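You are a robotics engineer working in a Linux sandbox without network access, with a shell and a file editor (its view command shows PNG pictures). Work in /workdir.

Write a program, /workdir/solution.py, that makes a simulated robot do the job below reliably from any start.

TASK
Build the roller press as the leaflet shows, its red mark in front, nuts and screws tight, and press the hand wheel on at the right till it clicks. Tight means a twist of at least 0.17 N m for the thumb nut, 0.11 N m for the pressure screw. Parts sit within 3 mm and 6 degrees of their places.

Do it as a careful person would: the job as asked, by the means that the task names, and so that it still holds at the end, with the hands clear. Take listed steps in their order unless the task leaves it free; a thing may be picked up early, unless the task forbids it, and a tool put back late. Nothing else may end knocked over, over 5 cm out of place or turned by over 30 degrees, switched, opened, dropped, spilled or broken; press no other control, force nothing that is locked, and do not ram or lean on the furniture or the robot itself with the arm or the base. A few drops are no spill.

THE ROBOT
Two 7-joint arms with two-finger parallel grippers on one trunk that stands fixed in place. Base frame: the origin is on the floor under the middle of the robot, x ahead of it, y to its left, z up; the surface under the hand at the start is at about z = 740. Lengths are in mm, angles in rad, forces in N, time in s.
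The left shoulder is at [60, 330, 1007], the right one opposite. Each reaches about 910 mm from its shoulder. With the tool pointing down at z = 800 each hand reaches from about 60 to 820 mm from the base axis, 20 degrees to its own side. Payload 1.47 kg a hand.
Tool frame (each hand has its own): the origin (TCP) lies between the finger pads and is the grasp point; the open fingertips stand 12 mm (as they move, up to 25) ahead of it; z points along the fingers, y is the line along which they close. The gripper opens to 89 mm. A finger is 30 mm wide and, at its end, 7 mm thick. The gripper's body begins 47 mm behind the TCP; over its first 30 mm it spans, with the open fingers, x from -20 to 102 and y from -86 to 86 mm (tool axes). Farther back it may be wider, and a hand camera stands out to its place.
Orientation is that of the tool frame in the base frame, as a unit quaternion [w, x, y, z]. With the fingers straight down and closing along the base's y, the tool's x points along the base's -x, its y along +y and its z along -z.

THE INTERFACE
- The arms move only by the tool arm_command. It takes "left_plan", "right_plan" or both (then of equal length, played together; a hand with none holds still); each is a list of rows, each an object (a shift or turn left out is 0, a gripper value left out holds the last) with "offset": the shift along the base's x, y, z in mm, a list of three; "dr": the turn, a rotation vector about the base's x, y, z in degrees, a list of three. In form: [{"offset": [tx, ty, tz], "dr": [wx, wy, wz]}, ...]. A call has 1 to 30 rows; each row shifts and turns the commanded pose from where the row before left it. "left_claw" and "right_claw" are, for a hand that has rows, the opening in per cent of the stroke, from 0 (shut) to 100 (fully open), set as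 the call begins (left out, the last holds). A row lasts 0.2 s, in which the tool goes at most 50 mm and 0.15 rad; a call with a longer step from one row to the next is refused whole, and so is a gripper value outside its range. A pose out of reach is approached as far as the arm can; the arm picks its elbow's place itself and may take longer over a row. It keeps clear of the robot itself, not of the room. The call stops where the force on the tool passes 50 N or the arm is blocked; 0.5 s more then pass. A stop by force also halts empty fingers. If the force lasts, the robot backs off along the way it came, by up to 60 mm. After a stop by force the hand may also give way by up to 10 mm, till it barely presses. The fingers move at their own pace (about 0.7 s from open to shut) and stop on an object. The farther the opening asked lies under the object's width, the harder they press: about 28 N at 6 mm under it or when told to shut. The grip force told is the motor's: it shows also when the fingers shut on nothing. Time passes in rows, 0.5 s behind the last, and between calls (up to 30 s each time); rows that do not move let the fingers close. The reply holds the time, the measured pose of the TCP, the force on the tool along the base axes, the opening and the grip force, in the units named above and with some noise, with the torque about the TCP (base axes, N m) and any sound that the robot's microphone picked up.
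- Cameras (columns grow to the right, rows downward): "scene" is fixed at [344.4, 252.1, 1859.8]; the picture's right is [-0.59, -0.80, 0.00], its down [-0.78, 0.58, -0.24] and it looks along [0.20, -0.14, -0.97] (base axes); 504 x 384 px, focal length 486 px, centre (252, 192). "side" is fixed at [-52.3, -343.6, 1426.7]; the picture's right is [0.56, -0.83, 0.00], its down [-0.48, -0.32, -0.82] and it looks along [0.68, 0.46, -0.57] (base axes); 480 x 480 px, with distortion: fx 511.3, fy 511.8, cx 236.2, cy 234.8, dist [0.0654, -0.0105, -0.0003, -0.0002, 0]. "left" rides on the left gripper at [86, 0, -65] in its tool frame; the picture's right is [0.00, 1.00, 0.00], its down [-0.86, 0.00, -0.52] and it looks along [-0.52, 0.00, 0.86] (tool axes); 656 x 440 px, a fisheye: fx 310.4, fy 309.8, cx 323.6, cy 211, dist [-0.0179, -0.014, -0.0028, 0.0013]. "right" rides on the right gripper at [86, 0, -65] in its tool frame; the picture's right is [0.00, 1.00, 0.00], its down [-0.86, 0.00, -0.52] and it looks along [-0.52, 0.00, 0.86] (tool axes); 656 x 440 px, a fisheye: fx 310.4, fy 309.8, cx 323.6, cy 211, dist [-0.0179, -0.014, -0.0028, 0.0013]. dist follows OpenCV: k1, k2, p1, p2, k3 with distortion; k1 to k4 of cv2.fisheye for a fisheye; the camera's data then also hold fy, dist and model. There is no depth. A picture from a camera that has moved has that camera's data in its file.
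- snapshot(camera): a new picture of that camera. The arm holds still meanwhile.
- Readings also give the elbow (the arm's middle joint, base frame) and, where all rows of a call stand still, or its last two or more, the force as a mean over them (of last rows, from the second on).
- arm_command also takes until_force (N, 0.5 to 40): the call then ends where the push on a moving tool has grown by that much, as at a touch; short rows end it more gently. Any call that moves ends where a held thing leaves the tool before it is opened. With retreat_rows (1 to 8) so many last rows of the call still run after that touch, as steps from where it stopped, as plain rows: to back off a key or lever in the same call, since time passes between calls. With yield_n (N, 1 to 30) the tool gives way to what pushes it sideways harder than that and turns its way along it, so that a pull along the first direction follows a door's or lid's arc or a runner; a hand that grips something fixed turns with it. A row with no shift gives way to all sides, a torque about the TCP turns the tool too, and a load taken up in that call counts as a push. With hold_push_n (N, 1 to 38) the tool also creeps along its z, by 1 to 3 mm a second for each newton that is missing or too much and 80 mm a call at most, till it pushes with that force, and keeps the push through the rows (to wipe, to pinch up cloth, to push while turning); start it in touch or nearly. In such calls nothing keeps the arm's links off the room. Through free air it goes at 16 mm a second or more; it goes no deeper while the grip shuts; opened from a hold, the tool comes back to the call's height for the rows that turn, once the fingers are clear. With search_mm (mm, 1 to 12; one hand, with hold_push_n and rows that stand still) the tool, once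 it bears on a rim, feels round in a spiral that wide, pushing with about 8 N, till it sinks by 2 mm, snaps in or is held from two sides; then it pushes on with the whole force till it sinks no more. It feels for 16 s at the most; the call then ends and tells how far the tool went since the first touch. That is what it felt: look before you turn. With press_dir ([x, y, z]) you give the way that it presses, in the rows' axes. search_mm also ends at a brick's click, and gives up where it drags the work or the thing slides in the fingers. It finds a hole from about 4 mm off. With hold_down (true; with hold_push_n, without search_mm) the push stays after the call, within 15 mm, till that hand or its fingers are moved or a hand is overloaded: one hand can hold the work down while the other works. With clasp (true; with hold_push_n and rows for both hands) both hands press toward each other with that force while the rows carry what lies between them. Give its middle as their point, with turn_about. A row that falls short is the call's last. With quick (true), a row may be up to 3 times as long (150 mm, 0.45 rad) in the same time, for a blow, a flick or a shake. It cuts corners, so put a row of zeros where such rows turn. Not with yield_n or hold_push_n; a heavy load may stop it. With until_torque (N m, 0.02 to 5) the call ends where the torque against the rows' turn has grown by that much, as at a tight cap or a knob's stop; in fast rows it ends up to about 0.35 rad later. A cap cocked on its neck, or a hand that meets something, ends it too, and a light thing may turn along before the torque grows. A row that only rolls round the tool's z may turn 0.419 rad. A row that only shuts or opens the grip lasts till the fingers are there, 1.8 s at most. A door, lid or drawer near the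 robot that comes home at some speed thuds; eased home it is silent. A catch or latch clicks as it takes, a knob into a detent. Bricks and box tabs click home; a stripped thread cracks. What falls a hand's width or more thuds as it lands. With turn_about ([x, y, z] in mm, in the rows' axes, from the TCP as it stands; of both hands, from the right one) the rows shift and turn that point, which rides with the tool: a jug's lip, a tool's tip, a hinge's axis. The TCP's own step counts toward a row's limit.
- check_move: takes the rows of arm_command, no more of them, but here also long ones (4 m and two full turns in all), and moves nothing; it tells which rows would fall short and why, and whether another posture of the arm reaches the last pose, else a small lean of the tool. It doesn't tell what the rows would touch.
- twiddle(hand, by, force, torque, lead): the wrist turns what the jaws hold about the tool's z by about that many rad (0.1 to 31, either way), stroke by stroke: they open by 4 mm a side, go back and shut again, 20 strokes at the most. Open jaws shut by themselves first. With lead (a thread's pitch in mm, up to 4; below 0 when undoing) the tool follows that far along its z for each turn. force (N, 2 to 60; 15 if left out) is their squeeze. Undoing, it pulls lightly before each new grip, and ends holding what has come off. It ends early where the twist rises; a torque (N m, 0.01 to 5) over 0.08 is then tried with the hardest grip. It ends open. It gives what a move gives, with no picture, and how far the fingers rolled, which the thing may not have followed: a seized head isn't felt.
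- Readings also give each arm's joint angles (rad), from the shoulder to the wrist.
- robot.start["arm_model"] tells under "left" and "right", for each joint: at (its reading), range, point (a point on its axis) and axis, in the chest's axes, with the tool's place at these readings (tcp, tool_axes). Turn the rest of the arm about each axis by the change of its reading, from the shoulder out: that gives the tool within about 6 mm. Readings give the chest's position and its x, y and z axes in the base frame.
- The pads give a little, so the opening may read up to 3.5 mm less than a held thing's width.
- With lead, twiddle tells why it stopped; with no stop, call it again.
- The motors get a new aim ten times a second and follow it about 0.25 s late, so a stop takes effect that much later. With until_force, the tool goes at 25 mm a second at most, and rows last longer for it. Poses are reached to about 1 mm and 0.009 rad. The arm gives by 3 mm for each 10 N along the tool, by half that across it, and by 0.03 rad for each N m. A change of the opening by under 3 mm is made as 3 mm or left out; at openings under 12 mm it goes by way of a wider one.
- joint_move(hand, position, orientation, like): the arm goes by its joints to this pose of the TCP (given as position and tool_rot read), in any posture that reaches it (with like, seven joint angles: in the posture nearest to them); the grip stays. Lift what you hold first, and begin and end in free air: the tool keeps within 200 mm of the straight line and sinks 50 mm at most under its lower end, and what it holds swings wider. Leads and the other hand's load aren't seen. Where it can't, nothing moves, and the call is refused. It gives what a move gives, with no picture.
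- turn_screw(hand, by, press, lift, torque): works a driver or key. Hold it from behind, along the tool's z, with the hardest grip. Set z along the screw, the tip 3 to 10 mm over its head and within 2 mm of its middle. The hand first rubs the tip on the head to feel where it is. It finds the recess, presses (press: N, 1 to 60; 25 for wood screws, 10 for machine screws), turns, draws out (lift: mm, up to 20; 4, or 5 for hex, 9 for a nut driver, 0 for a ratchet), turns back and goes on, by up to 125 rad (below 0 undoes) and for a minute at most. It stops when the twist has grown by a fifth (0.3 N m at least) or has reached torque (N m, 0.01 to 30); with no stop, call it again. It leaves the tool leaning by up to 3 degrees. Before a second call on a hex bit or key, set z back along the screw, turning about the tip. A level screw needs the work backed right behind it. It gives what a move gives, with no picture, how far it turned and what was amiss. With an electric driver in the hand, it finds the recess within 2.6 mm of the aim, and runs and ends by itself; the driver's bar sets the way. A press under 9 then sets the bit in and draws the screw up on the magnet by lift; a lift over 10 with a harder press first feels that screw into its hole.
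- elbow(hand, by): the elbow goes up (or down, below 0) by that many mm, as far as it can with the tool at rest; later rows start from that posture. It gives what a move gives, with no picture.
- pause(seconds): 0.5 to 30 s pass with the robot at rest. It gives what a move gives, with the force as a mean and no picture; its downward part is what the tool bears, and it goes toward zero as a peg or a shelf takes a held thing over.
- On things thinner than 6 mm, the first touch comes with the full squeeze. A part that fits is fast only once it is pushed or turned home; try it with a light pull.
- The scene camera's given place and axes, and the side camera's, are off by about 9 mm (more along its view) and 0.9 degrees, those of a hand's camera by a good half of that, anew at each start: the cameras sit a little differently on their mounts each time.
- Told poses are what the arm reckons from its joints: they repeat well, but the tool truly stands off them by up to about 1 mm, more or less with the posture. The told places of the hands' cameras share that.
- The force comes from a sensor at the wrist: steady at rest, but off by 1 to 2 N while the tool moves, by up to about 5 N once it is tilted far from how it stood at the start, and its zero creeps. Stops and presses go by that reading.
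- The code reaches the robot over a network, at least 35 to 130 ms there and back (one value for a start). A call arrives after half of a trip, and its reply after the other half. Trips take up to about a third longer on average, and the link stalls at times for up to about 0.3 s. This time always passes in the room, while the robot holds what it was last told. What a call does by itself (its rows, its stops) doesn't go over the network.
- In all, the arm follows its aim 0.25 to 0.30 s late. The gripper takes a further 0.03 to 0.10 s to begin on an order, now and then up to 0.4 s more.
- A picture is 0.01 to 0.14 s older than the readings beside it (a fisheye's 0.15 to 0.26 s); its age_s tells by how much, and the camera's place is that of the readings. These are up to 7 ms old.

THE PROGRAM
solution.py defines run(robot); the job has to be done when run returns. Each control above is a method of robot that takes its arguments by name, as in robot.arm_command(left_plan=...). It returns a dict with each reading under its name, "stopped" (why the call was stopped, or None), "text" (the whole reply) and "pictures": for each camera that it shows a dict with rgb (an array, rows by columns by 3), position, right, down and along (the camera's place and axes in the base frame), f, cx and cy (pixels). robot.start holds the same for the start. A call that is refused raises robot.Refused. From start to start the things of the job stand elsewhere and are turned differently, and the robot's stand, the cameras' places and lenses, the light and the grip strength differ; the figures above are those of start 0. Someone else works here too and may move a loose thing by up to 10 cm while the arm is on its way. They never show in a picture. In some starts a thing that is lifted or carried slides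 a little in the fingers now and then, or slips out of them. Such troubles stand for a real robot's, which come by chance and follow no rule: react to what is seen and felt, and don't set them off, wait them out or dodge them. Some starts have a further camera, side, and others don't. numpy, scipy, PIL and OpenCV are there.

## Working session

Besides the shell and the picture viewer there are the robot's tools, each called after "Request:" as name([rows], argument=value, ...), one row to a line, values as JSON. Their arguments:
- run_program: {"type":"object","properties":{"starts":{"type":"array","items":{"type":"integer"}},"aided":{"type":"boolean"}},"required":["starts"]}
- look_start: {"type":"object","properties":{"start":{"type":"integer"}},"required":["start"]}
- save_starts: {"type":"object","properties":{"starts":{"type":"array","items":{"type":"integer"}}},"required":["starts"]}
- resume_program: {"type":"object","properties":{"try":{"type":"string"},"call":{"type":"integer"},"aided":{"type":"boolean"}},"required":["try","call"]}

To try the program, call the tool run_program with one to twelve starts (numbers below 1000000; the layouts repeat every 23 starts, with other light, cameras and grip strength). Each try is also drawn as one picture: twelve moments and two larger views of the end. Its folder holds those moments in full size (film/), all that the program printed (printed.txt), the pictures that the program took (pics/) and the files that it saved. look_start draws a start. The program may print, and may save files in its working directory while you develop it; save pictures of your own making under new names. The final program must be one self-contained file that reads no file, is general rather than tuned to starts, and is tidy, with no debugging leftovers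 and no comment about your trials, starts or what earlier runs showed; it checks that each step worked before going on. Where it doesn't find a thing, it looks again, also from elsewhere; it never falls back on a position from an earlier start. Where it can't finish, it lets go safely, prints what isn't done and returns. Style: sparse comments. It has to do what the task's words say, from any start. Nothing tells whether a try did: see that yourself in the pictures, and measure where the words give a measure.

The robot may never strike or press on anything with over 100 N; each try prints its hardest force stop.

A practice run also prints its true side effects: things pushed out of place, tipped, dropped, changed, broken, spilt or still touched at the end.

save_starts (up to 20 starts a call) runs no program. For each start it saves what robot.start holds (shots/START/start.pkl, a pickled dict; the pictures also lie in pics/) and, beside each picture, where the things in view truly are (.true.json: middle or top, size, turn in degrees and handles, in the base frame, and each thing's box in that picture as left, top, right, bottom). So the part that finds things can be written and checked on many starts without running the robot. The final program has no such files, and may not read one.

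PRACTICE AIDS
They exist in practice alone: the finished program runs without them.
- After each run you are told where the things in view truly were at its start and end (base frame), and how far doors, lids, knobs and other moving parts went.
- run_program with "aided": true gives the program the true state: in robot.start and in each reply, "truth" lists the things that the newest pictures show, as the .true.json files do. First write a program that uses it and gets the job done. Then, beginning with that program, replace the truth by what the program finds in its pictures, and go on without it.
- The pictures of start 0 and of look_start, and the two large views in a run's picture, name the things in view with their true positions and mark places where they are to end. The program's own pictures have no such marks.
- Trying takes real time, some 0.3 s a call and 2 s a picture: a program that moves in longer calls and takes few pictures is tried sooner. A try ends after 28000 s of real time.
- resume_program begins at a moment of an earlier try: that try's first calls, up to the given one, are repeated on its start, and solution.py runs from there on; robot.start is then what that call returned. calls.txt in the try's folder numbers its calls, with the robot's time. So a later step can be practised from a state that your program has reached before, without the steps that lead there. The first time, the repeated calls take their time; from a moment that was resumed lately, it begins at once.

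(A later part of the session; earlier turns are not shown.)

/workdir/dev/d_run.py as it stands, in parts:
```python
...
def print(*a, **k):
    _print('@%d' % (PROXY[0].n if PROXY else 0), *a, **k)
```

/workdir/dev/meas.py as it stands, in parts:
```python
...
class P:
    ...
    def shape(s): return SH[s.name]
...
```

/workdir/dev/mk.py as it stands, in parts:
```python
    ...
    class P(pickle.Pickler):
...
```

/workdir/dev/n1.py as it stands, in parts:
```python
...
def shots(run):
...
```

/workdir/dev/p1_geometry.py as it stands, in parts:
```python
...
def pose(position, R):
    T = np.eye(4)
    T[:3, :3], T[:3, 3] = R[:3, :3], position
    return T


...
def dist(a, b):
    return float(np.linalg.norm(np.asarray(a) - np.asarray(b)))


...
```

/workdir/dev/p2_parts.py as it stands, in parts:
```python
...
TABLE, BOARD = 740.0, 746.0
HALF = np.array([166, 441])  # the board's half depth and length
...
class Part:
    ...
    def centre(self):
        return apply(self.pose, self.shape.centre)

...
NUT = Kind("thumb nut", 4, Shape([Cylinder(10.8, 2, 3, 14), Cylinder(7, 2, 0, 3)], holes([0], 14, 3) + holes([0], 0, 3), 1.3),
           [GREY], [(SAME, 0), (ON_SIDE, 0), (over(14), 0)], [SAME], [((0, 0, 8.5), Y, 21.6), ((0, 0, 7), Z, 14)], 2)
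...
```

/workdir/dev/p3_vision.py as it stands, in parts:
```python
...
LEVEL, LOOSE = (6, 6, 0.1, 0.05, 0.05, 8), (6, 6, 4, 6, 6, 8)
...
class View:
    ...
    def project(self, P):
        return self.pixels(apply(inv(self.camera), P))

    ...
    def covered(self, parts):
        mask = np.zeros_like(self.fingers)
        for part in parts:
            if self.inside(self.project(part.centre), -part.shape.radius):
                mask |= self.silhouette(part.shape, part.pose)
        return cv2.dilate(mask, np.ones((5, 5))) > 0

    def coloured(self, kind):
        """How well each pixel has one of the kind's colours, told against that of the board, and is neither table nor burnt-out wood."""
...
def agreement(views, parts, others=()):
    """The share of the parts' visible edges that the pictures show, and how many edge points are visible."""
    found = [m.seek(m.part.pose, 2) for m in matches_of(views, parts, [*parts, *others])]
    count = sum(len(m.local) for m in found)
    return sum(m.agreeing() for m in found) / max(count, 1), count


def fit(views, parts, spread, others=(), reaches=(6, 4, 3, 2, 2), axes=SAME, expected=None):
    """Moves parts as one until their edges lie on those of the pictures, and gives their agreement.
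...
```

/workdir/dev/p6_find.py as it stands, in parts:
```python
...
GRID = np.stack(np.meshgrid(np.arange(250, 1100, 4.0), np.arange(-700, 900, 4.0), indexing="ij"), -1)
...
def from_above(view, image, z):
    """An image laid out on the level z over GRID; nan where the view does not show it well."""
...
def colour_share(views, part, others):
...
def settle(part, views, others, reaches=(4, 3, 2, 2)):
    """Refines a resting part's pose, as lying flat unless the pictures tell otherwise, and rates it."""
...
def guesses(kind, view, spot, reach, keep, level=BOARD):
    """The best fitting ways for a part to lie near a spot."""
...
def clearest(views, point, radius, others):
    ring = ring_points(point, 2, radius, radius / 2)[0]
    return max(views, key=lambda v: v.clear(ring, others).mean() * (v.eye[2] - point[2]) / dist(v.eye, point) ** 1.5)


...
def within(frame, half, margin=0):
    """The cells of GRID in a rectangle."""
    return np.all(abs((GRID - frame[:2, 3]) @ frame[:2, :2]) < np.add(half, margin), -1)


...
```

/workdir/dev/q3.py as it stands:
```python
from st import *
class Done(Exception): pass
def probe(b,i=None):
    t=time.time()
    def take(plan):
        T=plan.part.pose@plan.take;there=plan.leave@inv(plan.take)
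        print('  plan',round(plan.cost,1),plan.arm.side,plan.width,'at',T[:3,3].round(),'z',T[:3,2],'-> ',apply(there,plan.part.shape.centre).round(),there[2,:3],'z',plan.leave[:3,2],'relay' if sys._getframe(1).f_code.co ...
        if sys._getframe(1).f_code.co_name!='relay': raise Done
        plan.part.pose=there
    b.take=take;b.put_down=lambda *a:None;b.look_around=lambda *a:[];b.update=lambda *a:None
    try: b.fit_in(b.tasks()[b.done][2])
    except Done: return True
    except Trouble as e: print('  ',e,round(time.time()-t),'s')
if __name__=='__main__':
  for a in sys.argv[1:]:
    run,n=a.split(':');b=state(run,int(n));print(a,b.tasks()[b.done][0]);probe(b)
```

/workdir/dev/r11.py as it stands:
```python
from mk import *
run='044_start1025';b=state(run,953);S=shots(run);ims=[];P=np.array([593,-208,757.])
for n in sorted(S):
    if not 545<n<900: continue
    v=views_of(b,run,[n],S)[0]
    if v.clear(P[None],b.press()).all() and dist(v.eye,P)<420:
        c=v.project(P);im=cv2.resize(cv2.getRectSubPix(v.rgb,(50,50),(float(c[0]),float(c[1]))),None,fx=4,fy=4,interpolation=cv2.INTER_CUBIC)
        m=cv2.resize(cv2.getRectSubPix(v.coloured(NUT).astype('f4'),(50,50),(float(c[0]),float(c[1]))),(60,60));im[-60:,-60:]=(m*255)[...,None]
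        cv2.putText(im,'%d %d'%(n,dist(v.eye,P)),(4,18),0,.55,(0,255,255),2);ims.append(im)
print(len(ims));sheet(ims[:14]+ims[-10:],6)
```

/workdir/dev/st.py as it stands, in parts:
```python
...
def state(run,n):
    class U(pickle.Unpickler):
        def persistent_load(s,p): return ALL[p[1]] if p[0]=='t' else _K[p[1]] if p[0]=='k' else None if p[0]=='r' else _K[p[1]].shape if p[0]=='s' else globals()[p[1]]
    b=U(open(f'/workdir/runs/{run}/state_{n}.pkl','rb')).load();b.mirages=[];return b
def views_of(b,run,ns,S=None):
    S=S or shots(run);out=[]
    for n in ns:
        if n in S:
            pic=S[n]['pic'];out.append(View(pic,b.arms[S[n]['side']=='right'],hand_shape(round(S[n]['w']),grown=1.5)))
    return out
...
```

```bash
cd /workdir/dev && sed -n 300,530p p9_job.py; cat f_run.py
```

```text
    def fit_in(self, step):
        seat = step.unfastened
        for _ in range(7):
            if not self.loose(step.kind):
                self.search(step.kind)
            goal = self.goal_of(step)
            parts = [p for p in self.loose(step.kind) if np.all(abs(apply(inv(self.base.pose), p.centre)[:2]) < (95, 85))]
            parts, plan = parts or self.loose(step.kind), None
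            for part in parts:
                plan = Planner(part, self.arms, self.parts + self.fixed, self.shunned).to(goal, plan.cost if plan else 10) or plan
            if plan:
                part = plan.part
                self.take(plan)
                self.insert(plan, seat, goal)
                part.seat, part.pose = seat, self.base.pose @ seat
                self.confirm(plan.arm, part)
                self.placed[step] = part
                return
            self.relay(parts, goal)
        raise Trouble(f"the {step.kind.name} could not be laid the right way")

    # ------------------------------------------------------------ the base

    def drag(self, stud, way, length, turning):
        """Pinches a stud, raises it a little and draws it along; the base follows, and turns by about so many degrees."""
        def at(side):
            return self.base.pose @ shift(*stud, 102) @ turn(Z, np.degrees(np.arctan2(way[1], way[0])) + side) @ DOWN

        by = self.base.pose[:3, :2] @ way * length
        arm, side = min(itertools.product(self.arms, (90, 270)), key=lambda o: (
            reach_cost(o[0], moved(at(o[1]), 60 * Z), by) + (o[0] is not self.busy) + abs(o[0].yawing_to(at(o[1])) or 0) / 400))
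        self.travel(arm, moved(at(side), 66 * Z), 26)
        if follow_up(arm.look(), [self.base], (4, 4, 0.3, 0.1, 0.1, 3), self.parts, 24) < 0.4:
            raise Trouble("the base is not where it was")
        arm.move(moved(at(side), 54 * Z))
        if arm.advance(-Z, 54, 5, 8) > 3:
            raise Trouble("the fingers met a stud")
        arm.grip(0)
        start = arm.pose[:3, 3]
        arm.shift(7 * Z, 4, rest=1)
        for _ in range(3):
            left = length - (arm.pose[:3, 3] - start) @ unit(by)
            if left < 1.5 or np.linalg.norm(arm.force[:2]) > 15 or not arm.shift(left * unit(by), 5, until_force=20) and arm.stopped:
                break
        arm.advance(-Z, arm.pose[2, 3] - start[2] + 2, 3, 8)
        stuck = dist(arm.pose[:2, 3], start[:2]) < length / 3
        arm.ease()
        arm.grip(26)
        pivot = shift(*arm.pose[:2, 3])
        dragged = moved(self.base.pose, (arm.pose[:3, 3] - start) * [1, 1, 0])
        arm.shift(66 * Z, 20, rest=1)
        view = arm.look()
        trials = [Part(BASE, pivot @ turn(Z, turning + a) @ inv(pivot) @ dragged) for a in (0, -2, 2, -4, 4, -7, 7, -10, 10)]
        self.base.pose = max(trials, key=lambda p: fit([view], [p], (2, 2, 0.3, 0.1, 0.1, 2), self.others(self.base))[0]).pose
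        if stuck:
            raise Trouble("the base did not slide")

    def square_base(self):
        """Slides the base to a good place on the board, with its mark in front."""
        for strokes_done in range(30):
            others = self.others(self.base)
            goal = min((self.board @ shift(x, y) for x in range(-80, 81, 20) for y in range(-20, 21, 10)),
                       key=lambda T: place_cost(T, self.arms, others) + dist(T, self.board) / 60)
            if abs(wrap(yaw_of(self.base.pose) - yaw_of(goal))) < 3 and (
                    place_cost(self.base.pose, self.arms, others) < place_cost(goal, self.arms, others) + 2):
                if strokes_done:
                    self.update(self.look_around(self.base.pose[:3, 3], 290), 0.5)
                return
            on_board = inv(self.board) @ self.base.pose
            foot = max(apply(on_board, FEET), key=lambda f: abs(f[0]))
            if abs(foot[0]) > HALF[0] + 2:
                stud = max(STUDS, key=lambda s: apply(on_board, [*s, 0]) @ (foot - on_board[:3, 3]))
                self.drag(stud, -np.sign(foot[0]) * on_board[0, :2], abs(foot[0]) - HALF[0] + 16, 0)
            else:
                self.drag(*next_stroke(self.base, goal, others, self.board, self.arms))
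        raise Trouble("the base did not turn")

    # ------------------------------------------------------------ bed, nuts, screws and wheel

    def straddle(self, part, point, yaws):
        """Sets open fingers upright round a head or handle in the press, with the TCP at a point of that part."""
        def at(yaw):
            return self.base.pose @ shift(*apply(part.seat, point)) @ turn(Z, yaw) @ DOWN

        def cost(arm, yaw):
            q = arm.kinematics.solve(moved(at(yaw), 30 * Z))
            return np.inf if arm.kinematics.room(q) < 0.08 else abs(q[6]) / 4 + 10 * max(1 - q[3], 0) + 0.5 * (arm is not self.busy)

        arm, yaw = min(itertools.product(self.arms, yaws), key=lambda o: cost(*o))
        self.travel(arm, moved(at(yaw), 30 * Z), part.kind.pinches[0][2] + 12)
        self.find_press([arm.look()], without=part)
        arm.place(moved(at(yaw), 16 * Z))
        if arm.advance(-Z, (arm.pose - at(yaw))[2, 3], 4, 6) > 2:
            raise Trouble(f"the fingers met something at the {part.kind.name}")
        return arm

    def centre_bed(self, step):
        """Rolls the bed to the middle of its travel by shutting the fingers round its front handle."""
        bed = self.placed[step]
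        for _ in range(4):
            view = self.busy.look()
            self.find_press([view], without=bed)
            share, seen = self.inspect(bed, [view])
            if share > 0.5 and abs((seen.centre - bed.centre) @ self.base.pose[:3, 0]) < 1.2:
                return
            arm = self.straddle(bed, (-86, 0, 36), (90, 270))
            arm.grip(4)
            arm.grip(24)
            arm.shift(30 * Z, 10, rest=1)
        self.doubts.append("the sliding bed does not look centred")

    def screw_down(self, step):
        if self.placed[step] not in self.parts:
            self.fit_in(step)
        part = self.placed[step]
        arm = self.straddle(part, (28 if step.kind is NUT else 66) * Z, range(0, 360, 30))
        lowest = arm.pose[2, 3] - (part.seat - step.seat)[2, 3] - (1.8 if step.kind is NUT else 4)
        for _ in range(6):
            arm.twiddle(float(np.clip(2 * np.pi * (arm.pose[2, 3] - lowest), 1, 31)), lead=1, torque=0.25, force=30)
            firm = "twist" in (arm.stopped or "")
            if firm or arm.width < 10 or arm.pose[2, 3] < lowest + 0.5:
                break
        missed = arm.width < 10
        arm.ease()
        arm.shift(30 * Z, 10, rest=1, opening=35 if missed else None)
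        part.seat, view = step.seat, arm.look()
        self.find_press([view], without=part)
        share, seen = self.inspect(part, [view])
        if share < 0.25:
            raise Trouble(f"the {part.kind.name} is gone from its place", part)
        high = seen.centre[2] - part.centre[2]
        if high > 3:
            part.seat = moved(step.seat, min(high, step.fasten) * Z)
        if high > 3 or missed or step.kind is SCREW and not firm:
            raise Trouble(f"the {part.kind.name} is not screwed down")

    def wring(self, step):
        """Tightens a nut further, with the fingertips pressing the bridge down, until it bears the twist asked for."""
        arm = self.straddle(self.placed[step], 27.5 * Z, (120, 300))
        top, borne = arm.pose, 0
        for pushing in (True, True, False) * 3:
            arm.move(top)
            arm.follow([], 2)
            idle, twists = arm.moment[2], []
            arm.grip(0)
            if pushing:
                arm.follow([top @ turn(Z, a) for a in range(3, 61, 3)], hold_push_n=7)
                arm.ease()
            else:
                for _ in range(6):
                    arm.follow([arm.aim @ turn(Z, 2), arm.aim @ turn(Z, 4)])
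                    twists.append(arm.moment[2] - idle)
                borne = max(borne, np.mean(sorted(twists)[-2:]))
            arm.grip(34)
            if borne > 0.23:
                break
        arm.shift(30 * Z, 10, rest=1)
        print(f"A thumb nut bears a twist of {borne:.2f} N m.")
        if borne < 0.17:
            self.doubts.append("the fingers slip on a thumb nut below the twist asked for")

    def touch(self, arm, point, way):
        """Brings shut fingertips, from above and outside, against a point of an upright face of the press."""
        def at(lean, side):
            z = -Z * np.cos(np.radians(lean)) + way * np.sin(np.radians(lean))
            x = side * unit(np.cross(way, Z))
            R = np.array([x, np.cross(z, x), z]).T
            return pose(apply(self.base.pose, point) - R @ [0, 7 * np.sign(R[:, 1] @ way), finger_reach(0)], R)

        def cost(lean, side):
            gap = clearance(hand_shape(0), moved(at(lean, side), -4 * way), self.parts + self.fixed)
            return reach_cost(arm, at(lean, side), 60 * Z - 20 * way) + abs(lean - 55) / 20 + 2 * max(3 - gap, 0)

        how = min(itertools.product((45, 50, 55, 60, 65), (1, -1)), key=lambda o: cost(*o))
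        self.travel(arm, moved(at(*how), -25 * way), 0, alone=False)
        self.find_press([arm.look()])
        arm.place(moved(at(*how), -8 * way))
        if arm.advance(way, 22, 1.5, 3) < 1:
            raise Trouble("the fingertips did not meet the shaft's end")

    def press_wheel(self):
        """Squeezes wheel and shaft between both hands until the wheel snaps on."""
        (left, right), way = self.arms, self.base.pose[:3, 1]
        self.touch(right, (0, -108.5, SHAFT), way)
        self.touch(left, (0, 77, SHAFT), -way)
        heard = False
        for force in (12, 20, 26, 32, 38, 38):
            reply = left.call("arm_command", left_plan=[{}] * 8, right_plan=[{}] * 8, clasp=True, hold_push_n=force)
            for arm in self.arms:
                arm.read(reply)
            heard = any(word in reply["text"] for word in ("snap", "click"))
            if heard:
                break
        for arm in (right, left):
            arm.ease()
        left.shift(25 * way, 10)
        right.shift(1.8 * way, rest=1)
        right.shift(-25 * way, 10)
        self.park()
        if not heard:
            raise Trouble("the wheel did not click")
        self.placed[HAND_WHEEL].seat = HAND_WHEEL.seat

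    # ------------------------------------------------------------ the whole job

    def check(self):
        views = self.look_around(apply(self.base.pose, 70 * Z), 260)
        self.find_press(views)
        for part in self.press()[1:]:
            if agreement(views, [part], self.parts)[1] > 80:
                share, seen = self.inspect(part, views)
                if share < 0.3 or dist(seen.centre, part.centre) > 3:
                    self.doubts.append(f"a {part.kind.name} does not look seated")

    def tasks(self):
        tasks = [("find the parts", self.survey), ("square the base", self.square_base)]
        for step in STEPS:
            tasks.append((f"fit a {step.kind.name}", self.fit_in, step))
            if step.kind is BED:
                tasks.append(("centre the sliding bed", self.centre_bed, step))
            if step in NUTS + SCREWS:
                tasks.append((f"screw a {step.kind.name} down", self.screw_down, step))
            if step is NUTS[-1]:
                tasks += [("tighten a thumb nut", self.wring, nut) for nut in NUTS]
            if step is SCREWS[-1]:
                tasks += [("tighten a pressure screw", self.screw_down, screw) for screw in SCREWS[::-1]]
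        return tasks + [("press the hand wheel on", self.press_wheel), ("check the press", self.check)]


def run(robot):
    job = Job(robot)
    tasks = job.tasks()
    try:
        while tasks:
            job.persist(*tasks[0][1:])
            del tasks[0]
    except Exception as error:
        print(f"Giving up, as {error}. Not done: {', '.join(dict.fromkeys(task[0] for task in tasks))}.")
    job.withdraw()
    for doubt in job.doubts:
        print(f"In doubt: {doubt}.")
    if not tasks and not job.doubts:
        print("The press is built: nuts and screws were turned till they held, and the wheel clicked.")
```

```bash
cd /workdir/dev && cat p5_arm.py p7_plan.py
```

```text
def finger_reach(width):
    """How far the fingertips stand ahead of the TCP."""
    return float(np.interp(width, [0, 20, 30, 45, 60, 76, 89], [24.9, 24.9, 24.6, 23.3, 20.9, 16.7, 12]))


@functools.lru_cache(None)
def hand_shape(width, opened=None, grown=0):
    """The gripper in its tool frame, with the room that the fingers sweep up to a wider opening."""
    solids = [Prism([(-20, -47), (30, -47), (31, -80), (37, -160), (-37, -160), (-25, -80)], 1, -54, 54),
              Cylinder(42, 2, -300, -150), box((-60, -20), (-19, 19), (-124, -80)), box((30, 90), (-8, 8), (-130, -88))]
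    if not grown:
        solids.append(box((76, 114), (-16, 16), (-102, -60)))
    g = grown
    for w in {width, opened or width}:
        h, tip = w / 2, finger_reach(w)
        finger = [(h - g, tip + g), (h + 7 + g, tip + g), (h + 7 + g, tip - 12), (h - g, tip - 12)]
        root = [(h - g, tip - 10 + g), (h + 13 + g, tip - 10 + g), (h + 16 + g, tip - 42), (h - g, tip - 42)]
        link = [(h + 2 - g, tip - 38), (h + 18 + g, tip - 36), (60 + 0.6 * h + g, tip - 63), (52, -80), (12, -60)]
        for side in (-1, 1):
            solids += [Prism(np.array(o) * [side, 1], 0, -15.5 - g, 15.5 + g) for o in (finger, root, link)]
    return Shape(solids, step=8)


def swing_and_yaw(T):
    """An orientation as a lean (rotation vector) after a yaw (degrees) of the upright tool."""
    axis = np.cross(-Z, T[:3, 2])
    swing = unit(axis) * np.radians(angle(-Z, T[:3, 2]))
    return swing, yaw_of(Rotation.from_rotvec(-swing).as_matrix() @ (T @ DOWN)[:3, :3])


def between(A, B, step, yawing=None):
    """Poses on the straight way from A to B; yawing picks the way round."""
    (swing_a, yaw_a), (swing_b, yaw_b) = swing_and_yaw(A), swing_and_yaw(B)
    yaw = wrap(yaw_b - yaw_a) if yawing is None else yawing + wrap(yaw_b - yaw_a - yawing)
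    turning = dist(swing_a, swing_b) + np.radians(abs(yaw))
    n = int(max(dist(A[:3, 3], B[:3, 3]) / step, turning / np.clip(step / 200, 0.03, 0.13))) + 1
    return [stepped(pose(A[:3, 3] + s * (B - A)[:3, 3], turn(Z, yaw_a + s * yaw) @ DOWN),
                    np.r_[0, 0, 0, swing_a + s * (swing_b - swing_a)]) for s in np.arange(1, n + 1) / n]


class Trouble(Exception):
    """A step did not go as planned. lost: a part whose place is no longer known."""

    def __init__(self, what, lost=None):
        super().__init__(what)
        self.lost = lost


class Arm:
    def __init__(self, robot, side):
        start = robot.start
        self.robot, self.side, self.mount = robot, side, MOUNT
        self.kinematics = Kinematics(start["arm_model"][side], pose(start["chest position"], np.array(start["chest axes"]).T))
        self.held = self.hold = self.held_width = self.taken_from = self.wood = self.table = None
        self.bias = np.zeros(3)
        self.read(start)

    def read(self, reply, aim=None):
        """Takes in a reply. The joints move in small steps, so the tool may stand a little off its aim."""
        own = {key[len(self.side) + 1:]: value for key, value in reply.items() if key.startswith(self.side + "_")}
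        self.pose = pose(own["position"] + self.bias, Rotation.from_quat(np.roll(own["tool_rot"], -1)).as_matrix())
        self.aim = self.pose if aim is None else stepped(self.pose, np.r_[
            np.clip((aim - self.pose)[:3, 3], -0.7, 0.7), np.clip(rotvec(aim, self.pose), -0.004, 0.004)])
        self.width, self.joints = own["width"], np.array(own["joint angles"])
        self.force, self.moment = np.array(own.get("mean force", own["contact_force"])), np.array(own["moment"])
        self.stopped = reply.get("stopped")
        self.carry_along()
        if self.held and self.width < self.held_width - 4:
            part, self.held, self.aim = self.held, None, self.pose
            raise Trouble(f"the {part.kind.name} slipped out of the fingers", part)

    @property
    def wound(self):
        """Whether the elbow has wandered so far round the shoulder that the first joint may run out of range."""
        return abs(self.joints[2]) > (0.5 if self.joints[1] < 0.05 else 1.4)

    def call(self, control, **arguments):
        try:
            return getattr(self.robot, control)(**arguments)
        except self.robot.Refused as refusal:
            raise Trouble(f"{control} was refused: {refusal}")

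    def carry_along(self):
        if self.held:
            self.held.pose = self.pose @ self.hold

    def follow(self, poses, rest=0, opening=None, **options):
        """Moves through the poses, a row each, and stands for some rows. False if the arm was stopped or fell short."""
        rows = [{"offset": (B - A)[:3, 3].tolist(), "dr": np.degrees(rotvec(B, A)).tolist()}
                for A, B in zip([self.aim, *poses], poses)] + [{}] * rest
        goal = poses[-1] if poses else self.aim
        if opening is not None:
            options[self.side + "_claw"] = float(np.clip(opening / 0.887, 0, 100))
        for first in range(0, len(rows), 30):
            self.read(self.call("arm_command", **{self.side + "_plan": rows[first:first + 30]}, **options), goal)
            if self.stopped:
                self.aim = self.pose
                return False
        return dist(goal[:3, 3], self.pose[:3, 3]) < 4 and np.linalg.norm(rotvec(goal, self.pose)) < 0.04

    def move(self, T, step=30, **options):
        return self.follow(between(self.aim, T, step), **options)

    def shift(self, by, step=30, **options):
        return self.move(moved(self.aim, by), step, **options)

    def place(self, T):
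        """Moves to a near pose and trims off what the joints' steps leave over."""
        self.move(T, 10)
        for _ in range(3):
            miss = (T - self.pose)[:3, 3]
            if np.linalg.norm(miss[:2]) < 0.4:
                break
            self.shift(0.8 * miss)

    def advance(self, way, length, step, force, **options):
        """Goes along way by length or till it is held up, and gives how much is left. A brush in passing does not end it."""
        end = self.pose[:3, 3] @ way + length
        for _ in range(5):
            if self.shift(way * length, step, until_force=force, **options) and not self.stopped:
                return 0.0
            before, length = length, end - self.pose[:3, 3] @ way
            if length < 0.6 or before - length < 0.6:
                break
        return length

    def grip(self, opening):
        self.follow([], 1, opening)

    def ease(self):
        """Gives way to what pushes the tool, until it barely presses."""
        for _ in range(8):
            self.aim = self.pose
            if np.linalg.norm(self.force) < 4.5:
                return
            self.shift(self.force / 3, rest=2)

    def twiddle(self, by, **options):
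        self.read(self.call("twiddle", hand=self.side, by=by, **options))

    def swing_to(self, T):
        q = self.kinematics.solve(T)
        self.read(self.call("joint_move", hand=self.side, position=T[:3, 3].tolist(), **({} if q is None else {"like": q.tolist()}),
                            orientation=np.roll(Rotation.from_matrix(T[:3, :3]).as_quat(), 1).tolist()))

    def yawing_to(self, T):
        """About how far the tool has to yaw to T for its last joint to stay in range."""
        q = self.kinematics.solve(T)
        if q is None:
            return None
        change = q - self.joints
        return float(np.degrees(change[0] + change[2] - change[6]) * self.kinematics.axes[0, 2])

    def look(self):
        picture = self.call("snapshot", camera=self.side)["pictures"][self.side]
        view = View(picture, self, hand_shape(round(self.width), grown=1.5))
        change = (view.tool - self.pose)[:3, 3]
        self.bias, self.aim, self.pose = self.bias + change, moved(self.aim, change), view.tool
        self.carry_along()
        return view

    def viewing(self, point, distance, yaw, lean):
        """The tool pose from which the camera has the point in the clear part of its picture."""
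        R = turn(Z, yaw) @ turn(Y, lean) @ DOWN
        return moved(R, point - apply(R @ self.mount, distance * unit([0, -0.15, 1])))


# ---------------------------------------------------------------- choosing grasps

class Fixture:
    """Something that stays where it is and must not be touched."""

    def __init__(self, solid, T):
        self.shape, self.pose, self.centre = Shape([solid], step=100), T, apply(T, solid.ends.mean((0, 1)))


def surroundings(frame, views, parts):
    """The board, the table, the leaflet's room behind the board, and boxes round whatever lies beside it."""
    (a, b), low = HALF, TABLE - BOARD
    solids = [box((-a, a), (-b, b), (-40, 0)), box((-a - 60, 600), (-900, 900), (-40, low)),
              Prism([(a + 45, low), (a + 400, low), (a + 400, 300), (a + 215, 300)], 1, -900, 900)]
    maps = np.array([from_above(v, np.where(v.covered(parts)[..., None], np.nan, v.off(v.arm.table)), TABLE) for v in views])
    bare = np.all(abs(maps) < [0.14, 0.25, 0.8], -1).any(0)
    beside = within(frame, (a - 5, b + 200)) & ~within(frame, HALF, 12)
    labels, count = ndimage.label(ndimage.binary_opening(beside & ~bare & np.isfinite(maps[..., 0]).any(0), iterations=3))
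    for label in range(1, count + 1):
        x, y = ((GRID[labels == label] - frame[:2, 3]) @ frame[:2, :2]).T
        solids.append(box((x.min() - 6, x.max() + 6), (y.min() - 6, y.max() + 6), (low, 90)))
    return [Fixture(solid, frame) for solid in solids]


def clearance(shape, T, obstacles, least=30.0):
    """About the least distance of a shape from the obstacles, up to least."""
    back = inv(T)
    for o in obstacles:
        centre = apply(back, o.centre)
        if dist(centre, np.clip(centre, shape.lo, shape.hi)) < o.shape.radius + least:
            across = inv(o.pose) @ T
            for points, other in ((apply(across, shape.skin), o.shape), (apply(inv(across), o.shape.skin), shape)):
                near = np.all((points > other.lo - least) & (points < other.hi + least), 1)
                if near.any():
                    least = min(least, other.depth(points[near]).min())
    return least


def likenesses(kind, T):
    """All poses in which a part looks as it does at T."""
    if kind.round_axis is None:
        return [T @ twin for twin in kind.twins]
    own, axis = np.eye(3)[kind.round_axis], T[:3, kind.round_axis]
    level = unit(np.cross(axis, Z)) if abs(axis[2]) < 0.9 else X
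    spin = np.degrees(np.arctan2(np.cross(T[:3, 0], level) @ axis, T[:3, 0] @ level))
    return [T @ turn(own, spin + a) @ twin for twin in kind.twins for a in range(0, 360, 15 if abs(axis[2]) < 0.9 else 30)]


def nearest_likeness(kind, T, to):
    """The pose that looks like T and is least turned from the other."""
    best = min((T @ twin for twin in kind.twins),
               key=lambda L: np.linalg.norm(rotvec(L, to)) if kind.round_axis is None else
               angle(L[:3, kind.round_axis], to[:3, kind.round_axis]))
    if kind.round_axis is None:
        return best
    a, b = to[:3, kind.round_axis], best[:3, kind.round_axis]
    return pose(best[:3, 3], turn(np.cross(a, b), angle(a, b)) @ to)


@functools.lru_cache(None)
def grips(kind, pinch):
    """For each direction of the tool in one of a kind's pinches: the width, and its poses with their costs, the best first."""
    (middle, closing, width), found, tried = kind.pinches[pinch], [], []
    pad = np.stack(np.meshgrid(np.arange(-14.0, 15, 2), 0.0, np.arange(-35.0, 0, 2)), -1).reshape(-1, 3)
    tip, hand = finger_reach(width), hand_shape(round(min(width + 8, 89)))
    for y, degrees in itertools.product((closing, -closing), range(0, 360, 15)):
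        z = apply(turn(closing, degrees), X if closing[2] else -Z)
        R, poses = np.array([np.cross(y, z), y, z]).T, []
        alike = [L @ pose(middle, R) for L in likenesses(kind, SAME)]
        if any(np.allclose(L, T, atol=0.01) for L in alike for T in tried):
            continue
        tried.append(pose(middle, R))
        for bite, slide in itertools.product((13, 10, 7, 4, 1, -2, -5), (0, -6, 6, -11, 11)):
            G = pose(middle + R @ [slide, 0, bite - tip], R)
            touching = [apply(G, pad + [0, side * (width / 2 - 0.8), tip]) for side in (-1, 1)]
            touching = min((P[kind.shape.depth(P) < 0] for P in touching), key=len)
            if len(touching) >= 14 and clearance(hand, G, [Part(kind, SAME)]) > 1.5:
                poses.append((len(touching), abs((touching.mean(0) - middle) @ R[:, 0]), abs(slide), G))
        found.append(poses)
    most = max(p[0] for poses in found for p in poses)
    return [(width, sorted(((2 * (1 - n / most) + 0.08 * off + 0.02 * slide + 3 * (pinch > 0), G) for n, off, slide, G in poses),
                           key=lambda p: p[0])) for poses in found if poses]


@dataclasses.dataclass
class Goal:
    """Where a part is to go: it comes in along way from entry mm off, and may be let fall for the last drop mm."""
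    pose: np.ndarray
    entry: float = 0.0
    drop: float = 0.0
    way: np.ndarray = dataclasses.field(default_factory=lambda: -Z)
    lean: float = 62.0


@dataclasses.dataclass
class Plan:
    cost: float
    part: Part
    arm: Arm
    take: np.ndarray
    leave: np.ndarray
    width: float
    opening: float
    drop: float


def tipping(part, goal):
    """By how many degrees a part has to be tipped to stand as at its goal."""
    return angle(nearest_up(part, goal.pose), Z)


def reach_cost(arm, T, *shifts):
    room = min(arm.kinematics.room(arm.kinematics.solve(moved(T, by))) for by in (0 * Z, *shifts))
    return 4 * max(0.35 - room, 0) if room > 0.08 else np.inf


class End:
    """One end of a move, with the part in any of some like poses, for one direction G of the tool on it.
    The tool leans by most degrees at the most, and comes and goes along its own z and by a shift; judge rates its pose."""

    def __init__(self, alike, G, most, scale, by, judge):
        leans = np.degrees(np.arccos(np.clip(-np.array(alike)[:, 2] @ G[:, 2], -1, 1)))
        self.ways = sorted((((a / scale) ** 2, L, L @ G) for a, L in zip(leans, alike) if a < most), key=lambda w: w[0])
        self.least = self.ways[0][0] if self.ways else np.inf
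        self.by, self.judge, self.reaches, self.verdicts = by, judge, {}, {}

    def best(self, arm, G, width, limit):
        found = np.inf, None, 0
        for i, (cost, L, T) in enumerate(self.ways):
            if cost >= limit:
                break
            if (i, arm) not in self.reaches:
                self.reaches[i, arm] = reach_cost(arm, T, self.by, 15 * Z - 25 * T[:3, 2])
            cost += self.reaches[i, arm]
            if cost < limit:
                if (i, id(G)) not in self.verdicts:
                    self.verdicts[i, id(G)] = self.judge(L @ G, width)
                more, detail = self.verdicts[i, id(G)]
                if cost + more < limit:
                    found, limit = (cost + more, L @ G, detail), cost + more - 0.15
        return found


class Planner:
    """Finds the best ways to take a part and bring it elsewhere with one hand.
    shunned: grasps that have failed; anyhow: the kind's further pinches count too, and the fingers may brush loose parts."""

    def __init__(self, part, arms, obstacles, shunned=(), anyhow=False):
        self.part, self.arms, self.shunned = part, arms, shunned
        self.others, self.margins = [o for o in obstacles if o is not part], (14, 7, 4) if anyhow else (14, 7)
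        kind, bottom = part.kind, apply(part.pose, part.shape.corners)[:, 2].min()
        self.yielding = [o for o in self.others if anyhow and isinstance(o, Part) and o.loose]
        self.firm = [o for o in self.others if o not in self.yielding]
        if kind is BRIDGE:
            self.firm.append(Fixture(box((-60, 60), (-60, 60), (-30, 0)), shift(*part.centre[:2], bottom)))
        alike = likenesses(kind, part.pose)
        self.starts = [(End(alike, poses[0][1], 62, 30, 55 * Z, self.taking), width, poses)
                       for pinch in range(len(kind.pinches) if anyhow else 1) for width, poses in grips(kind, pinch)]

    def taking(self, T, width):
        def room(hand, P):
            return min(clearance(hand, P, self.firm, 3), clearance(hand, P, self.yielding, 3) + 3)

        for i, margin in enumerate(self.margins):
            hand = hand_shape(round(width), round(min(width + margin, 89)))
            gap = room(hand, T)
            if gap > 0.7 and room(hand, moved(T, 25 * Z)) > 0.7:
                failures = sum(dist(S[:3, 3], T[:3, 3]) < 5 and angle(S[:3, 2], T[:3, 2]) < 20 for S in self.shunned)
                return 0.3 * (3 - gap) + 0.5 * i + 2 * failures, min(width + margin, 89)
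        return np.inf, 0

    def can_take(self):
        return any(start.best(arm, G, width, 16)[1] is not None for start, width, poses in self.starts for _, G in poses for arm in self.arms)

    def leaving(self, goal, T, width):
        hand = hand_shape(round(width), round(min(width + 7, 89)))
        for drop in np.arange(0, goal.drop + 1, 2):
            gap = clearance(hand, moved(T, -drop * goal.way), self.others, 3)
            if gap > 1 and all(clearance(hand, moved(T, -d * goal.way), self.others, 3) > 1 for d in (drop + 20, drop + 45)):
                return 0.3 * (3 - gap) + 0.1 * drop, drop
        return np.inf, 0

    def to(self, goal, limit):
        """The best plan that costs less than limit, or None."""
        best, alike, judge = None, likenesses(self.part.kind, goal.pose), functools.partial(self.leaving, goal)
        options = [(start, End(alike, poses[0][1], goal.lean, 24, -goal.way * (goal.entry + 12), judge), width, poses)
                   for start, width, poses in self.starts if start.least < limit]
        for start, end, width, poses in sorted(options, key=lambda o: o[0].least + o[1].least):
            for (cost, G), arm in itertools.product(poses, self.arms):
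                first, take, opening = start.best(arm, G, width, limit - cost - end.least)
                second, leave, drop = end.best(arm, G, width, limit - cost - first)
                if cost + first + second < limit:
                    best = Plan(cost + first + second, self.part, arm, inv(self.part.pose) @ take, leave, width, opening, drop)
                    limit = best.cost - 0.1
        return best


def place_cost(T, arms, obstacles):
    """How badly a place suits the base: its studs must be in reach of an upright hand, and the parts clear of it."""
    def bend(arm, x, y):
        q = arm.kinematics.solve(T @ shift(x, y, 175) @ HALF_TURN @ DOWN)
        return 0 if q is None else q[3]

    least = min(max(bend(arm, x, y) for arm in arms) for x, y in STUDS)
    return 10 * max(0.95 - least, 0) + max(25 - clearance(BASE.shape, T, obstacles), 0) / 8


def strokes(spread=70.0):
    """For each stud and direction, where the base comes as that stud is raised and dragged: x, y and yaw after each 8 mm,
    in its own frame. The base then bears on its far feet, within about spread of a point opposite the stud."""
    ways = np.array([(stud, (np.cos(a), np.sin(a))) for stud in STUDS for a in np.arange(24) * np.pi / 12])
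    studs, along = (ways[:, i] @ [1, 1j] for i in (0, 1))
    levers, yaw, states = 2.06 * studs, np.zeros(len(ways)), []
    for length in range(2, 57, 2):
        yaw = yaw + 2 * (along / (levers * np.exp(1j * yaw))).imag * abs(levers) ** 2 / (spread ** 2 + abs(levers) ** 2)
        states.append((studs + length * along - studs * np.exp(1j * yaw), yaw))
    places, yaws = (np.array(s[3::4]).T for s in zip(*states))
    return ways, places, yaws


def next_stroke(base, goal, obstacles, board, arms):
    """The stud, direction, length and turn of the first of the strokes that bring the base to its goal,
    clear of the obstacles, with its feet on the board and the stud in reach."""
    taken = np.zeros((720, 720), np.uint8)
    for part in obstacles:
        for hull in np.split((apply(inv(goal) @ part.pose, part.shape.skin)[:, :2] + 360).astype(np.int32), part.shape.cuts):
            cv2.fillConvexPoly(taken, cv2.convexHull(hull), 1)
            cv2.polylines(taken, [cv2.convexHull(hull)], True, 1, 9 if part.kind is CHEEK else 1)
    free = ndimage.distance_transform_edt(taken.T == 0)
    rim = np.vstack([e[0] for e in rectangle((-95, 95), (-85, 85), 0, 8)] + [BASE.shape.corners[:4]])
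    gaps = np.array([np.min([free[x:x + 441:3, y:y + 441:3] for x, y in np.round(apply(turn(Z, a), rim)[:, :2] + 140).astype(int)], 0)
                     for a in range(0, 180, 2)])
    ways, places, yaws = strokes()
    studs = (ways[:, 0] @ [1, 1j])[:, None]
    ends = studs * np.exp(1j * yaws) + places
    shoulders = [apply(inv(goal), arm.kinematics.shoulder)[:2] @ [1, 1j] for arm in arms]
    start, middle = inv(goal) @ base.pose, (inv(goal) @ board)[0, 3]
    at, yaw, cost, first = np.array([start[:2, 3] @ [1, 1j]]), np.radians([yaw_of(start)]), np.zeros(1), None
    best = np.inf, 0
    for _ in range(26):
        at, heading = at[:, None, None], np.exp(1j * yaw)[:, None, None]
        far = np.min([np.maximum(abs(at + studs * heading - s), abs(at + ends * heading - s)) for s in shoulders], 0) > 685
        at, yaw = at + places * heading, yaw[:, None, None] + yaws
        i, j = (np.clip(np.round((c + 220) / 3), 0, 146).astype(int) for c in (at.real, at.imag))
        gap = gaps[np.round(np.degrees(yaw) / 2).astype(int) % 90, i, j]
        beyond = abs(at.real - middle) + FEET[0][0] * abs(np.cos(yaw)) + FEET[0][1] * abs(np.sin(yaw)) - HALF[0]
        cost = (cost[:, None, None] + 1 + np.cumsum(0.03 + 4 * np.exp(-gap / 4) + 0.02 * np.maximum(beyond + 6, 0) ** 2 + 99 * far, 2)).ravel()
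        at, yaw = at.ravel(), yaw.ravel()
        first = np.arange(yaws.size) if first is None else np.repeat(first, yaws.size)
        askew = abs(wrap(np.degrees(yaw)))
        total = cost + np.maximum(askew - 2, 0) + np.maximum(abs(at) - 12, 0) / 5
        best = min(best, (total.min(), first[total.argmin()]))
        order = np.argsort(cost + askew / 7 + abs(at) / 100)[:30000]
        _, keep = np.unique(np.round(np.c_[at.real / 10, at.imag / 5, np.degrees(yaw) / 4][order]) @ [1, 1e2, 1e4], return_index=True)
        keep = order[np.sort(keep)[:400]]
        at, yaw, cost, first = at[keep], yaw[keep], cost[keep], first[keep]
        if cost.min() > best[0]:
            break
    way, steps = divmod(best[1], yaws.shape[1])
    return ways[way][0], ways[way][1], 8 * (steps + 1), np.degrees(yaws[way, steps])
```

```bash
cd /workdir/dev && sed -i 's/state(run,953)/state(run,951)/' r11.py && OMP_NUM_THREADS=1 python r11.py; cat n1.py | head -40; cat mk.py
```

```text
64
from dv import *
# crops round nut in given snapshots
def shots(run):
    L=load(run);marks=[(i,k['n']) for i,(nm,k,r) in enumerate(L) if nm=='mark']
    n=marks[0][1]-sum(nm not in('mark','fit','start') for nm,k,r in L[:marks[0][0]]) if marks else 0
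    out={};last={}
    for nm,k,r in L[1:]:
        if nm not in('mark','fit'): n+=1
        if nm=='snapshot': pn=n;out[n]=dict(pic=r['pictures'][k['camera']],w=last.get(k['camera']+'_width',89),side=k['camera'],fits=[],truth=r.get('truth'))
        elif isinstance(r,dict): last=r
        elif nm=='fit' and out: out[pn]['fits'].append(k)
    return out
def view(s,k=None):
    k=k or s['fits'][0]
    class a: mount=k['mount']
    v=View(s['pic'],a,hand_shape(round(s['w']),grown=1.5));v.tool=k['tool'];return v
if __name__=='__main__':
    ims=[];S={}
    for a in sys.argv[1:]:
        run,n=a.split(':');S[run]=S.get(run) or shots(run);s=S[run][int(n)]
        k=[f for f in s['fits'] if 'nut' in f['kind']][0];v=view(s,k)
        c=v.project(k['at']);z=5
        im=cv2.resize(cv2.getRectSubPix(v.rgb,(76,76),(float(c[0]),float(c[1]))),None,fx=z,fy=z,interpolation=cv2.INTER_CUBIC)
        im=(255*(im/255)**.7).astype('u1');cv2.putText(im,a[4:],(4,22),0,.7,(0,255,255),2);ims.append(im)
    sheet(ims,4)
from q3 import *
import copy
_like=('039_start8',0)
def dump(J,f):
    class P(pickle.Pickler):
        def persistent_id(s,o):
            if isinstance(o,Step): return ('t',ALL.index(o))
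            if isinstance(o,Kind): return ('k',o.name)
            if isinstance(o,type) and globals().get(o.__name__) is o and o.__module__==Bench.__module__: return ('c',o.__name__)
            for k in KINDS+[STAND]:
                if o is k.shape: return ('s',k.name)
    P(open(f,'wb')).dump(J)
def surveyed(run,fresh=False):
    f=f'/workdir/runs/{run}/state_0.pkl'
    if fresh or not os.path.exists(f):
        J=survey_of(run);dump(J,f)
    return state(run,0)
def mock(run,upto,press=None):
    "state with the steps before `upto` (index in STEPS) done"
    J=surveyed(run);J.placed,J.vacated,J.shunned={},[],[]
    if press is not None: J.base.pose=flat(press[0],press[1],BOARD,press[2])
    for st in STEPS[:upto]:
        if not J.loose(st.kind): J.parts.append(Part(st.kind,J.base.pose))
        p=min(J.loose(st.kind),key=lambda p:dist(p.centre,J.base.centre))
        if p.kind in(CHEEK,BEARING,NUT): J.vacated.append(p.centre[:2])
        p.seat=st.seat;p.pose=J.base.pose@st.seat;J.placed[st]=p
    J.done=[i for i,t in enumerate(J.tasks()) if t[0].startswith('fit') and t[2] is STEPS[upto]][0]
    return J
```

View /workdir/dev/a.png

```text
The path /workdir/dev/a.png does not exist. Please provide a valid path.
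```

```bash
cd /workdir/dev && cat dv.py; ls -la a.png ../a.png 2>&1
```

```text
import pickle,json,os,sys,time,glob
from PIL import Image
def src(*names):
    for f in names: exec(compile(open('/workdir/dev/'+f+'.py').read(),f+'.py','exec'),globals())
src(*sorted(os.path.basename(f)[:-3] for f in glob.glob('/workdir/dev/p[0-9]_*.py')))
np.set_printoptions(precision=2,suppress=True,linewidth=170)
def load(run,pics=True):
    f=open((glob.glob(f'/workdir/runs/{run}/log.pkl')+glob.glob(f'/workdir/runs/{run}*/log.pkl'))[0],'rb');L=[]
    try:
        while 1: L.append(pickle.load(f))
    except (EOFError,pickle.UnpicklingError): pass
    if isinstance(L[0],list): L=L[0]
    for n,k,r in L:
        if isinstance(r,dict) and pics:
            for p in r['pictures'].values(): p['rgb']=cv2.imdecode(np.frombuffer(p['rgb'],'u1'),1)
    return L
def sheet(ims,cols,name='a'):
    h=max(i.shape[0] for i in ims);w=max(i.shape[1] for i in ims)
    ims=[np.pad(i,((0,h-i.shape[0]),(0,w-i.shape[1]),(0,0))) for i in ims];ims+=[ims[0]*0]*(-len(ims)%cols)
    Image.fromarray(np.vstack([np.hstack(ims[i:i+cols]) for i in range(0,len(ims),cols)])).save(f'/workdir/{name}.png')
def overlay(v,parts,z=1,crop=None,gamma=.75):
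    im=cv2.resize(v.rgb,None,fx=z,fy=z,interpolation=cv2.INTER_CUBIC)
    im=(255*(im/255)**gamma).astype('u1')
    for p in parts:
        _,uv,_=v.outline(p.shape,p.pose,[o for o in parts if o is not p])
        for u in uv: cv2.circle(im,tuple(int(16*((c+.5)*z-.5)) for c in u),6 if z<2 else 11,(255,0,255),-1,cv2.LINE_AA,4)
    if crop is not None:
        c=(v.project(np.array(crop[0],float))*z).astype(int);w,h=crop[1:]
        im=cv2.getRectSubPix(im,(w,h),(float(c[0]),float(c[1])))
    return im
class FakeRobot:
    def __init__(s,L): s.start=L[0][2]
def survey(run):
    L=load(run);R=FakeRobot(L);A={h:Arm(R,h) for h in('left','right')}
    V=[View(r['pictures'][k['camera']],A[k['camera']],hand_shape(89,grown=1.5)) for n,k,r in L if n=='snapshot'][:8]
    return A,V
NAMES={'press base':BASE,'side cheek':CHEEK,'brass bearing':BEARING,'thin runner':RUNNER,'bed roller':ROLLER,'drive roller':DRIVE,'sliding bed':BED,'red bridge':BRIDGE,'thumb nut':NUT}
def truth(s):
    seen={}
    for f in glob.glob(f'/workdir/shots/{s%23}/pics/*.true.json'):
        for t in json.load(open(f))['things']: seen[(t['name'],tuple(t['centre']))]=t
    out=[]
    for t in seen.values():
        k=NAMES[t['name']];T=flat(*t['centre'],t['yaw']+(180 if k.round_axis==1 else 90))
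        if k is BEARING and t['tilt']>90: T=T@turn(X,180)
        out.append(Part(k,T@shift(*-k.shape.centre)))
    return out
RUNS=['009_start9','009_start12','009_start13','010_start5','010_start6','010_start19','010_start0','010_start8']
ls: cannot access 'a.png': No such file or directory
-rw-r--r-- 1 agent agent 643351 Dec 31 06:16 ../a.png
```

View /workdir/a.png

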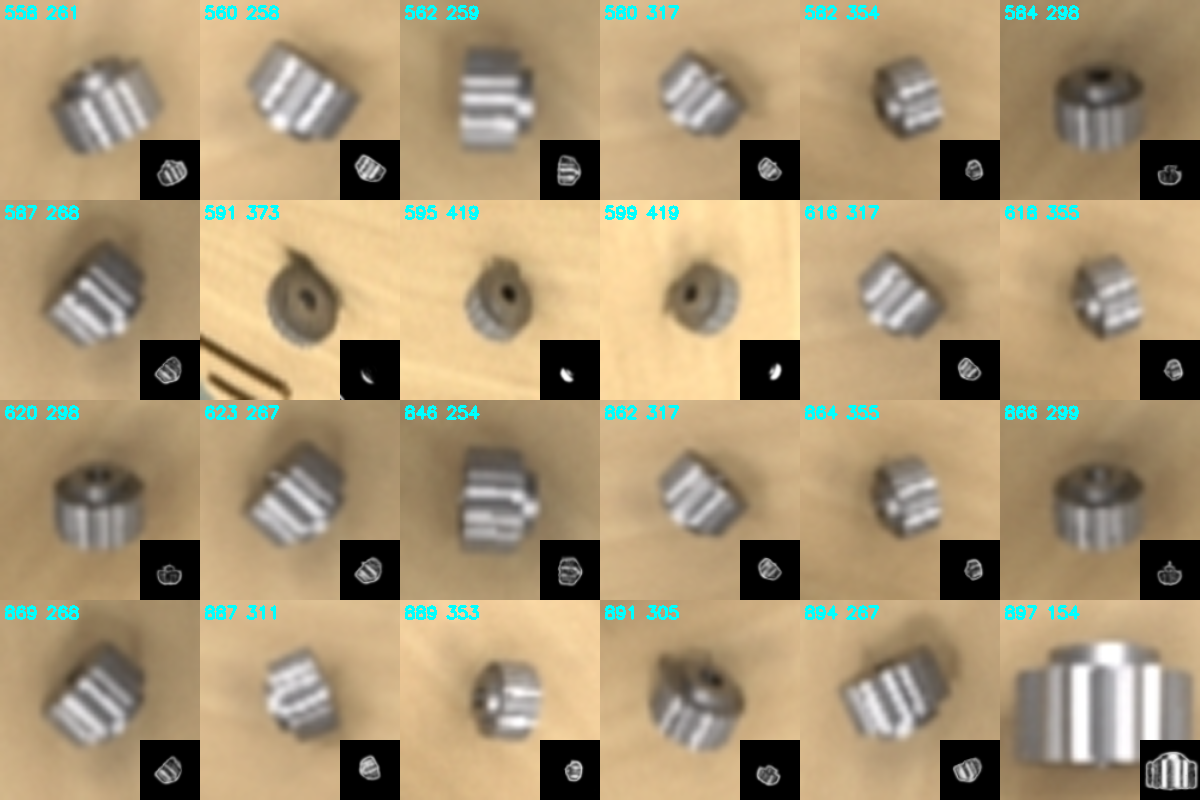

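```bash
cd /workdir/dev && cat > r12.py <<'E'
from mk import *
run='044_start1025';b=state(run,951);S=shots(run);P=np.array([593,-208,757.])
print([ (p.kind.name,p.centre.round()) for p in b.parts if p.seat is None])
V=views_of(b,run,[558,560,562],S)
known=[p for p in b.parts if not(p.kind is NUT and dist(p.centre,P)<400 and p.seat is None and 0)]
known=[p for p in known if p.kind is not NUT or p.seat is not None or 1]
print([(p.kind.name,p.centre.round(),p.seat is None) for p in known if p.kind is NUT])
kind=NUT;z=BOARD+7
maps=[from_above(v,v.coloured(kind)*np.where(v.covered(known),np.nan,1),z) for v in V]
ev=np.nansum(maps,0)/(np.isfinite(maps).sum(0)+.7)
near,wide=(ndimage.gaussian_filter(ev,kind.shape.radius/a) for a in (12,4))
e=(near-.8*wide)*within(b.board,HALF)
c=np.linalg.norm(GRID-P[:2],axis=2)<15
print('ev at nut',e[c].max())
e2=e.copy()
for i in range(8):
    spot=GRID.reshape(-1,2)[e2.argmax()];print(spot,e2.max());e2[np.linalg.norm(GRID-spot,axis=1+1)<14]=0
spot=GRID.reshape(-1,2)[(e*c).argmax()]
view=clearest(V,np.r_[spot,z],kind.shape.radius,known)
for part in guesses(kind,view,spot,14.5,8):
    fit([view],[part],LEVEL,known,(7,5,3));settle(part,V,known)
    print(part.centre,part.pose[:3,2],'q',round(part.quality,2),'share',agreement(V,[part],known),'col',colour_share(V,part,known))
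for v in V:
    c=v.project(P).astype(int);t=(v.tint-v.arm.wood)[c[1]-8:c[1]+8,c[0]-8:c[0]+8].reshape(-1,3)
    print(v.arm.side,v.arm.wood,v.arm.table-v.arm.wood,np.percentile(t,[10,50,90],axis=0).T.ravel())
E
OMP_NUM_THREADS=1 python r12.py; cat ../runs/044_start1025/printed.txt | cut -c1-200 | head -60
```

```text
[('base', array([608.,  15., 809.])), ('hand wheel', array([ 816., -354.,  784.])), ('pressure screw', array([ 588., -317.,  773.])), ('pressure screw', array([ 588., -377.,  773.]))]
[('thumb nut', array([639.,  77., 869.]), False), ('thumb nut', array([581.,  79., 869.]), False), ('thumb nut', array([635., -49., 869.]), False), ('thumb nut', array([577., -47., 869.]), False)]
ev at nut 0.26285551048891337
[ 594. -208.] 0.26285551048891337
[ 870. -284.] 0.19460332834160332
[870. -16.] 0.15868077875944508
[ 870. -268.] 0.15043038862331315
[870. -32.] 0.1419371277744354
[ 866. -300.] 0.13871936722380446
[870. -92.] 0.12441973300368159
[870. -68.] 0.12171516287036924
[ 594.9  -209.51  753.01] [ 0. -0. -1.] q 0.28 share (0.4290717501180548, 432) col 0.352229
[ 595.19 -209.81  753.  ] [0. 0. 1.] q 0.3 share (0.4629359203625458, 280) col 0.3451879
[ 593.69 -208.06  756.79] [ 0.59 -0.81  0.  ] q 0.47 share (0.6290103782484924, 337) col 0.4200167
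[ 595.39 -210.37  756.79] [-0.59  0.81  0.  ] q 0.37 share (0.5208258143464755, 338) col 0.3943667
[ 595.24 -204.27  756.8 ] [0.88 0.47 0.  ] q 0.21 share (0.3241621429420497, 374) col 0.33975157
[ 594.93 -210.73  756.8 ] [-0.72 -0.69  0.  ] q 0.25 share (0.38047393966953785, 388) col 0.3490532
right [ 0.15 -0.28  5.19] [-0.15  0.21 -0.42] [-0.14 -0.13 -0.05  0.13  0.26  0.28 -0.54 -0.14  0.15]
right [ 0.15 -0.28  5.19] [-0.15  0.21 -0.42] [-0.15 -0.14 -0.1   0.21  0.28  0.29 -0.18  0.04  0.23]
right [ 0.15 -0.28  5.19] [-0.15  0.21 -0.42] [-0.14 -0.14 -0.1   0.22  0.28  0.29 -0.57 -0.11  0.15]
@519 take left thumb nut [ 553. -107.  754.] 1.3 [0.  0.1 1. ] -> [0. 0. 1.] drop 0.0
@522 Looking again, as a thumb nut lies the other way round.
@534 take left thumb nut [ 553. -107.  753.] 9.0 [-0. -0. -1.] -> [ 0.7 -0.7  0. ] drop 10
@550 Looking again, as the thumb nut slipped out of the fingers.
@587 take left thumb nut [448.  61. 751.] 0.8 [ 1.   0.  -0.1] -> [-1.  0.  0.] drop 0
@591 Looking again, as the thumb nut is not where it was.
@673 Looking again, as no thumb nut was found.
@755 Looking again, as no thumb nut was found.
@837 Looking again, as no thumb nut was found.
@894 take right thumb nut [ 593. -208.  757.] 8.3 [ 0.6 -0.8 -0. ] -> [ 0. -0.  1.] drop 12
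@917 take right thumb nut [ 588. -150.  753.] 0.3 [-0.  0.  1.] -> [0. 0. 1.] drop 0.0
@953 []
@953 real 1844 cpu 475 MB 236
```

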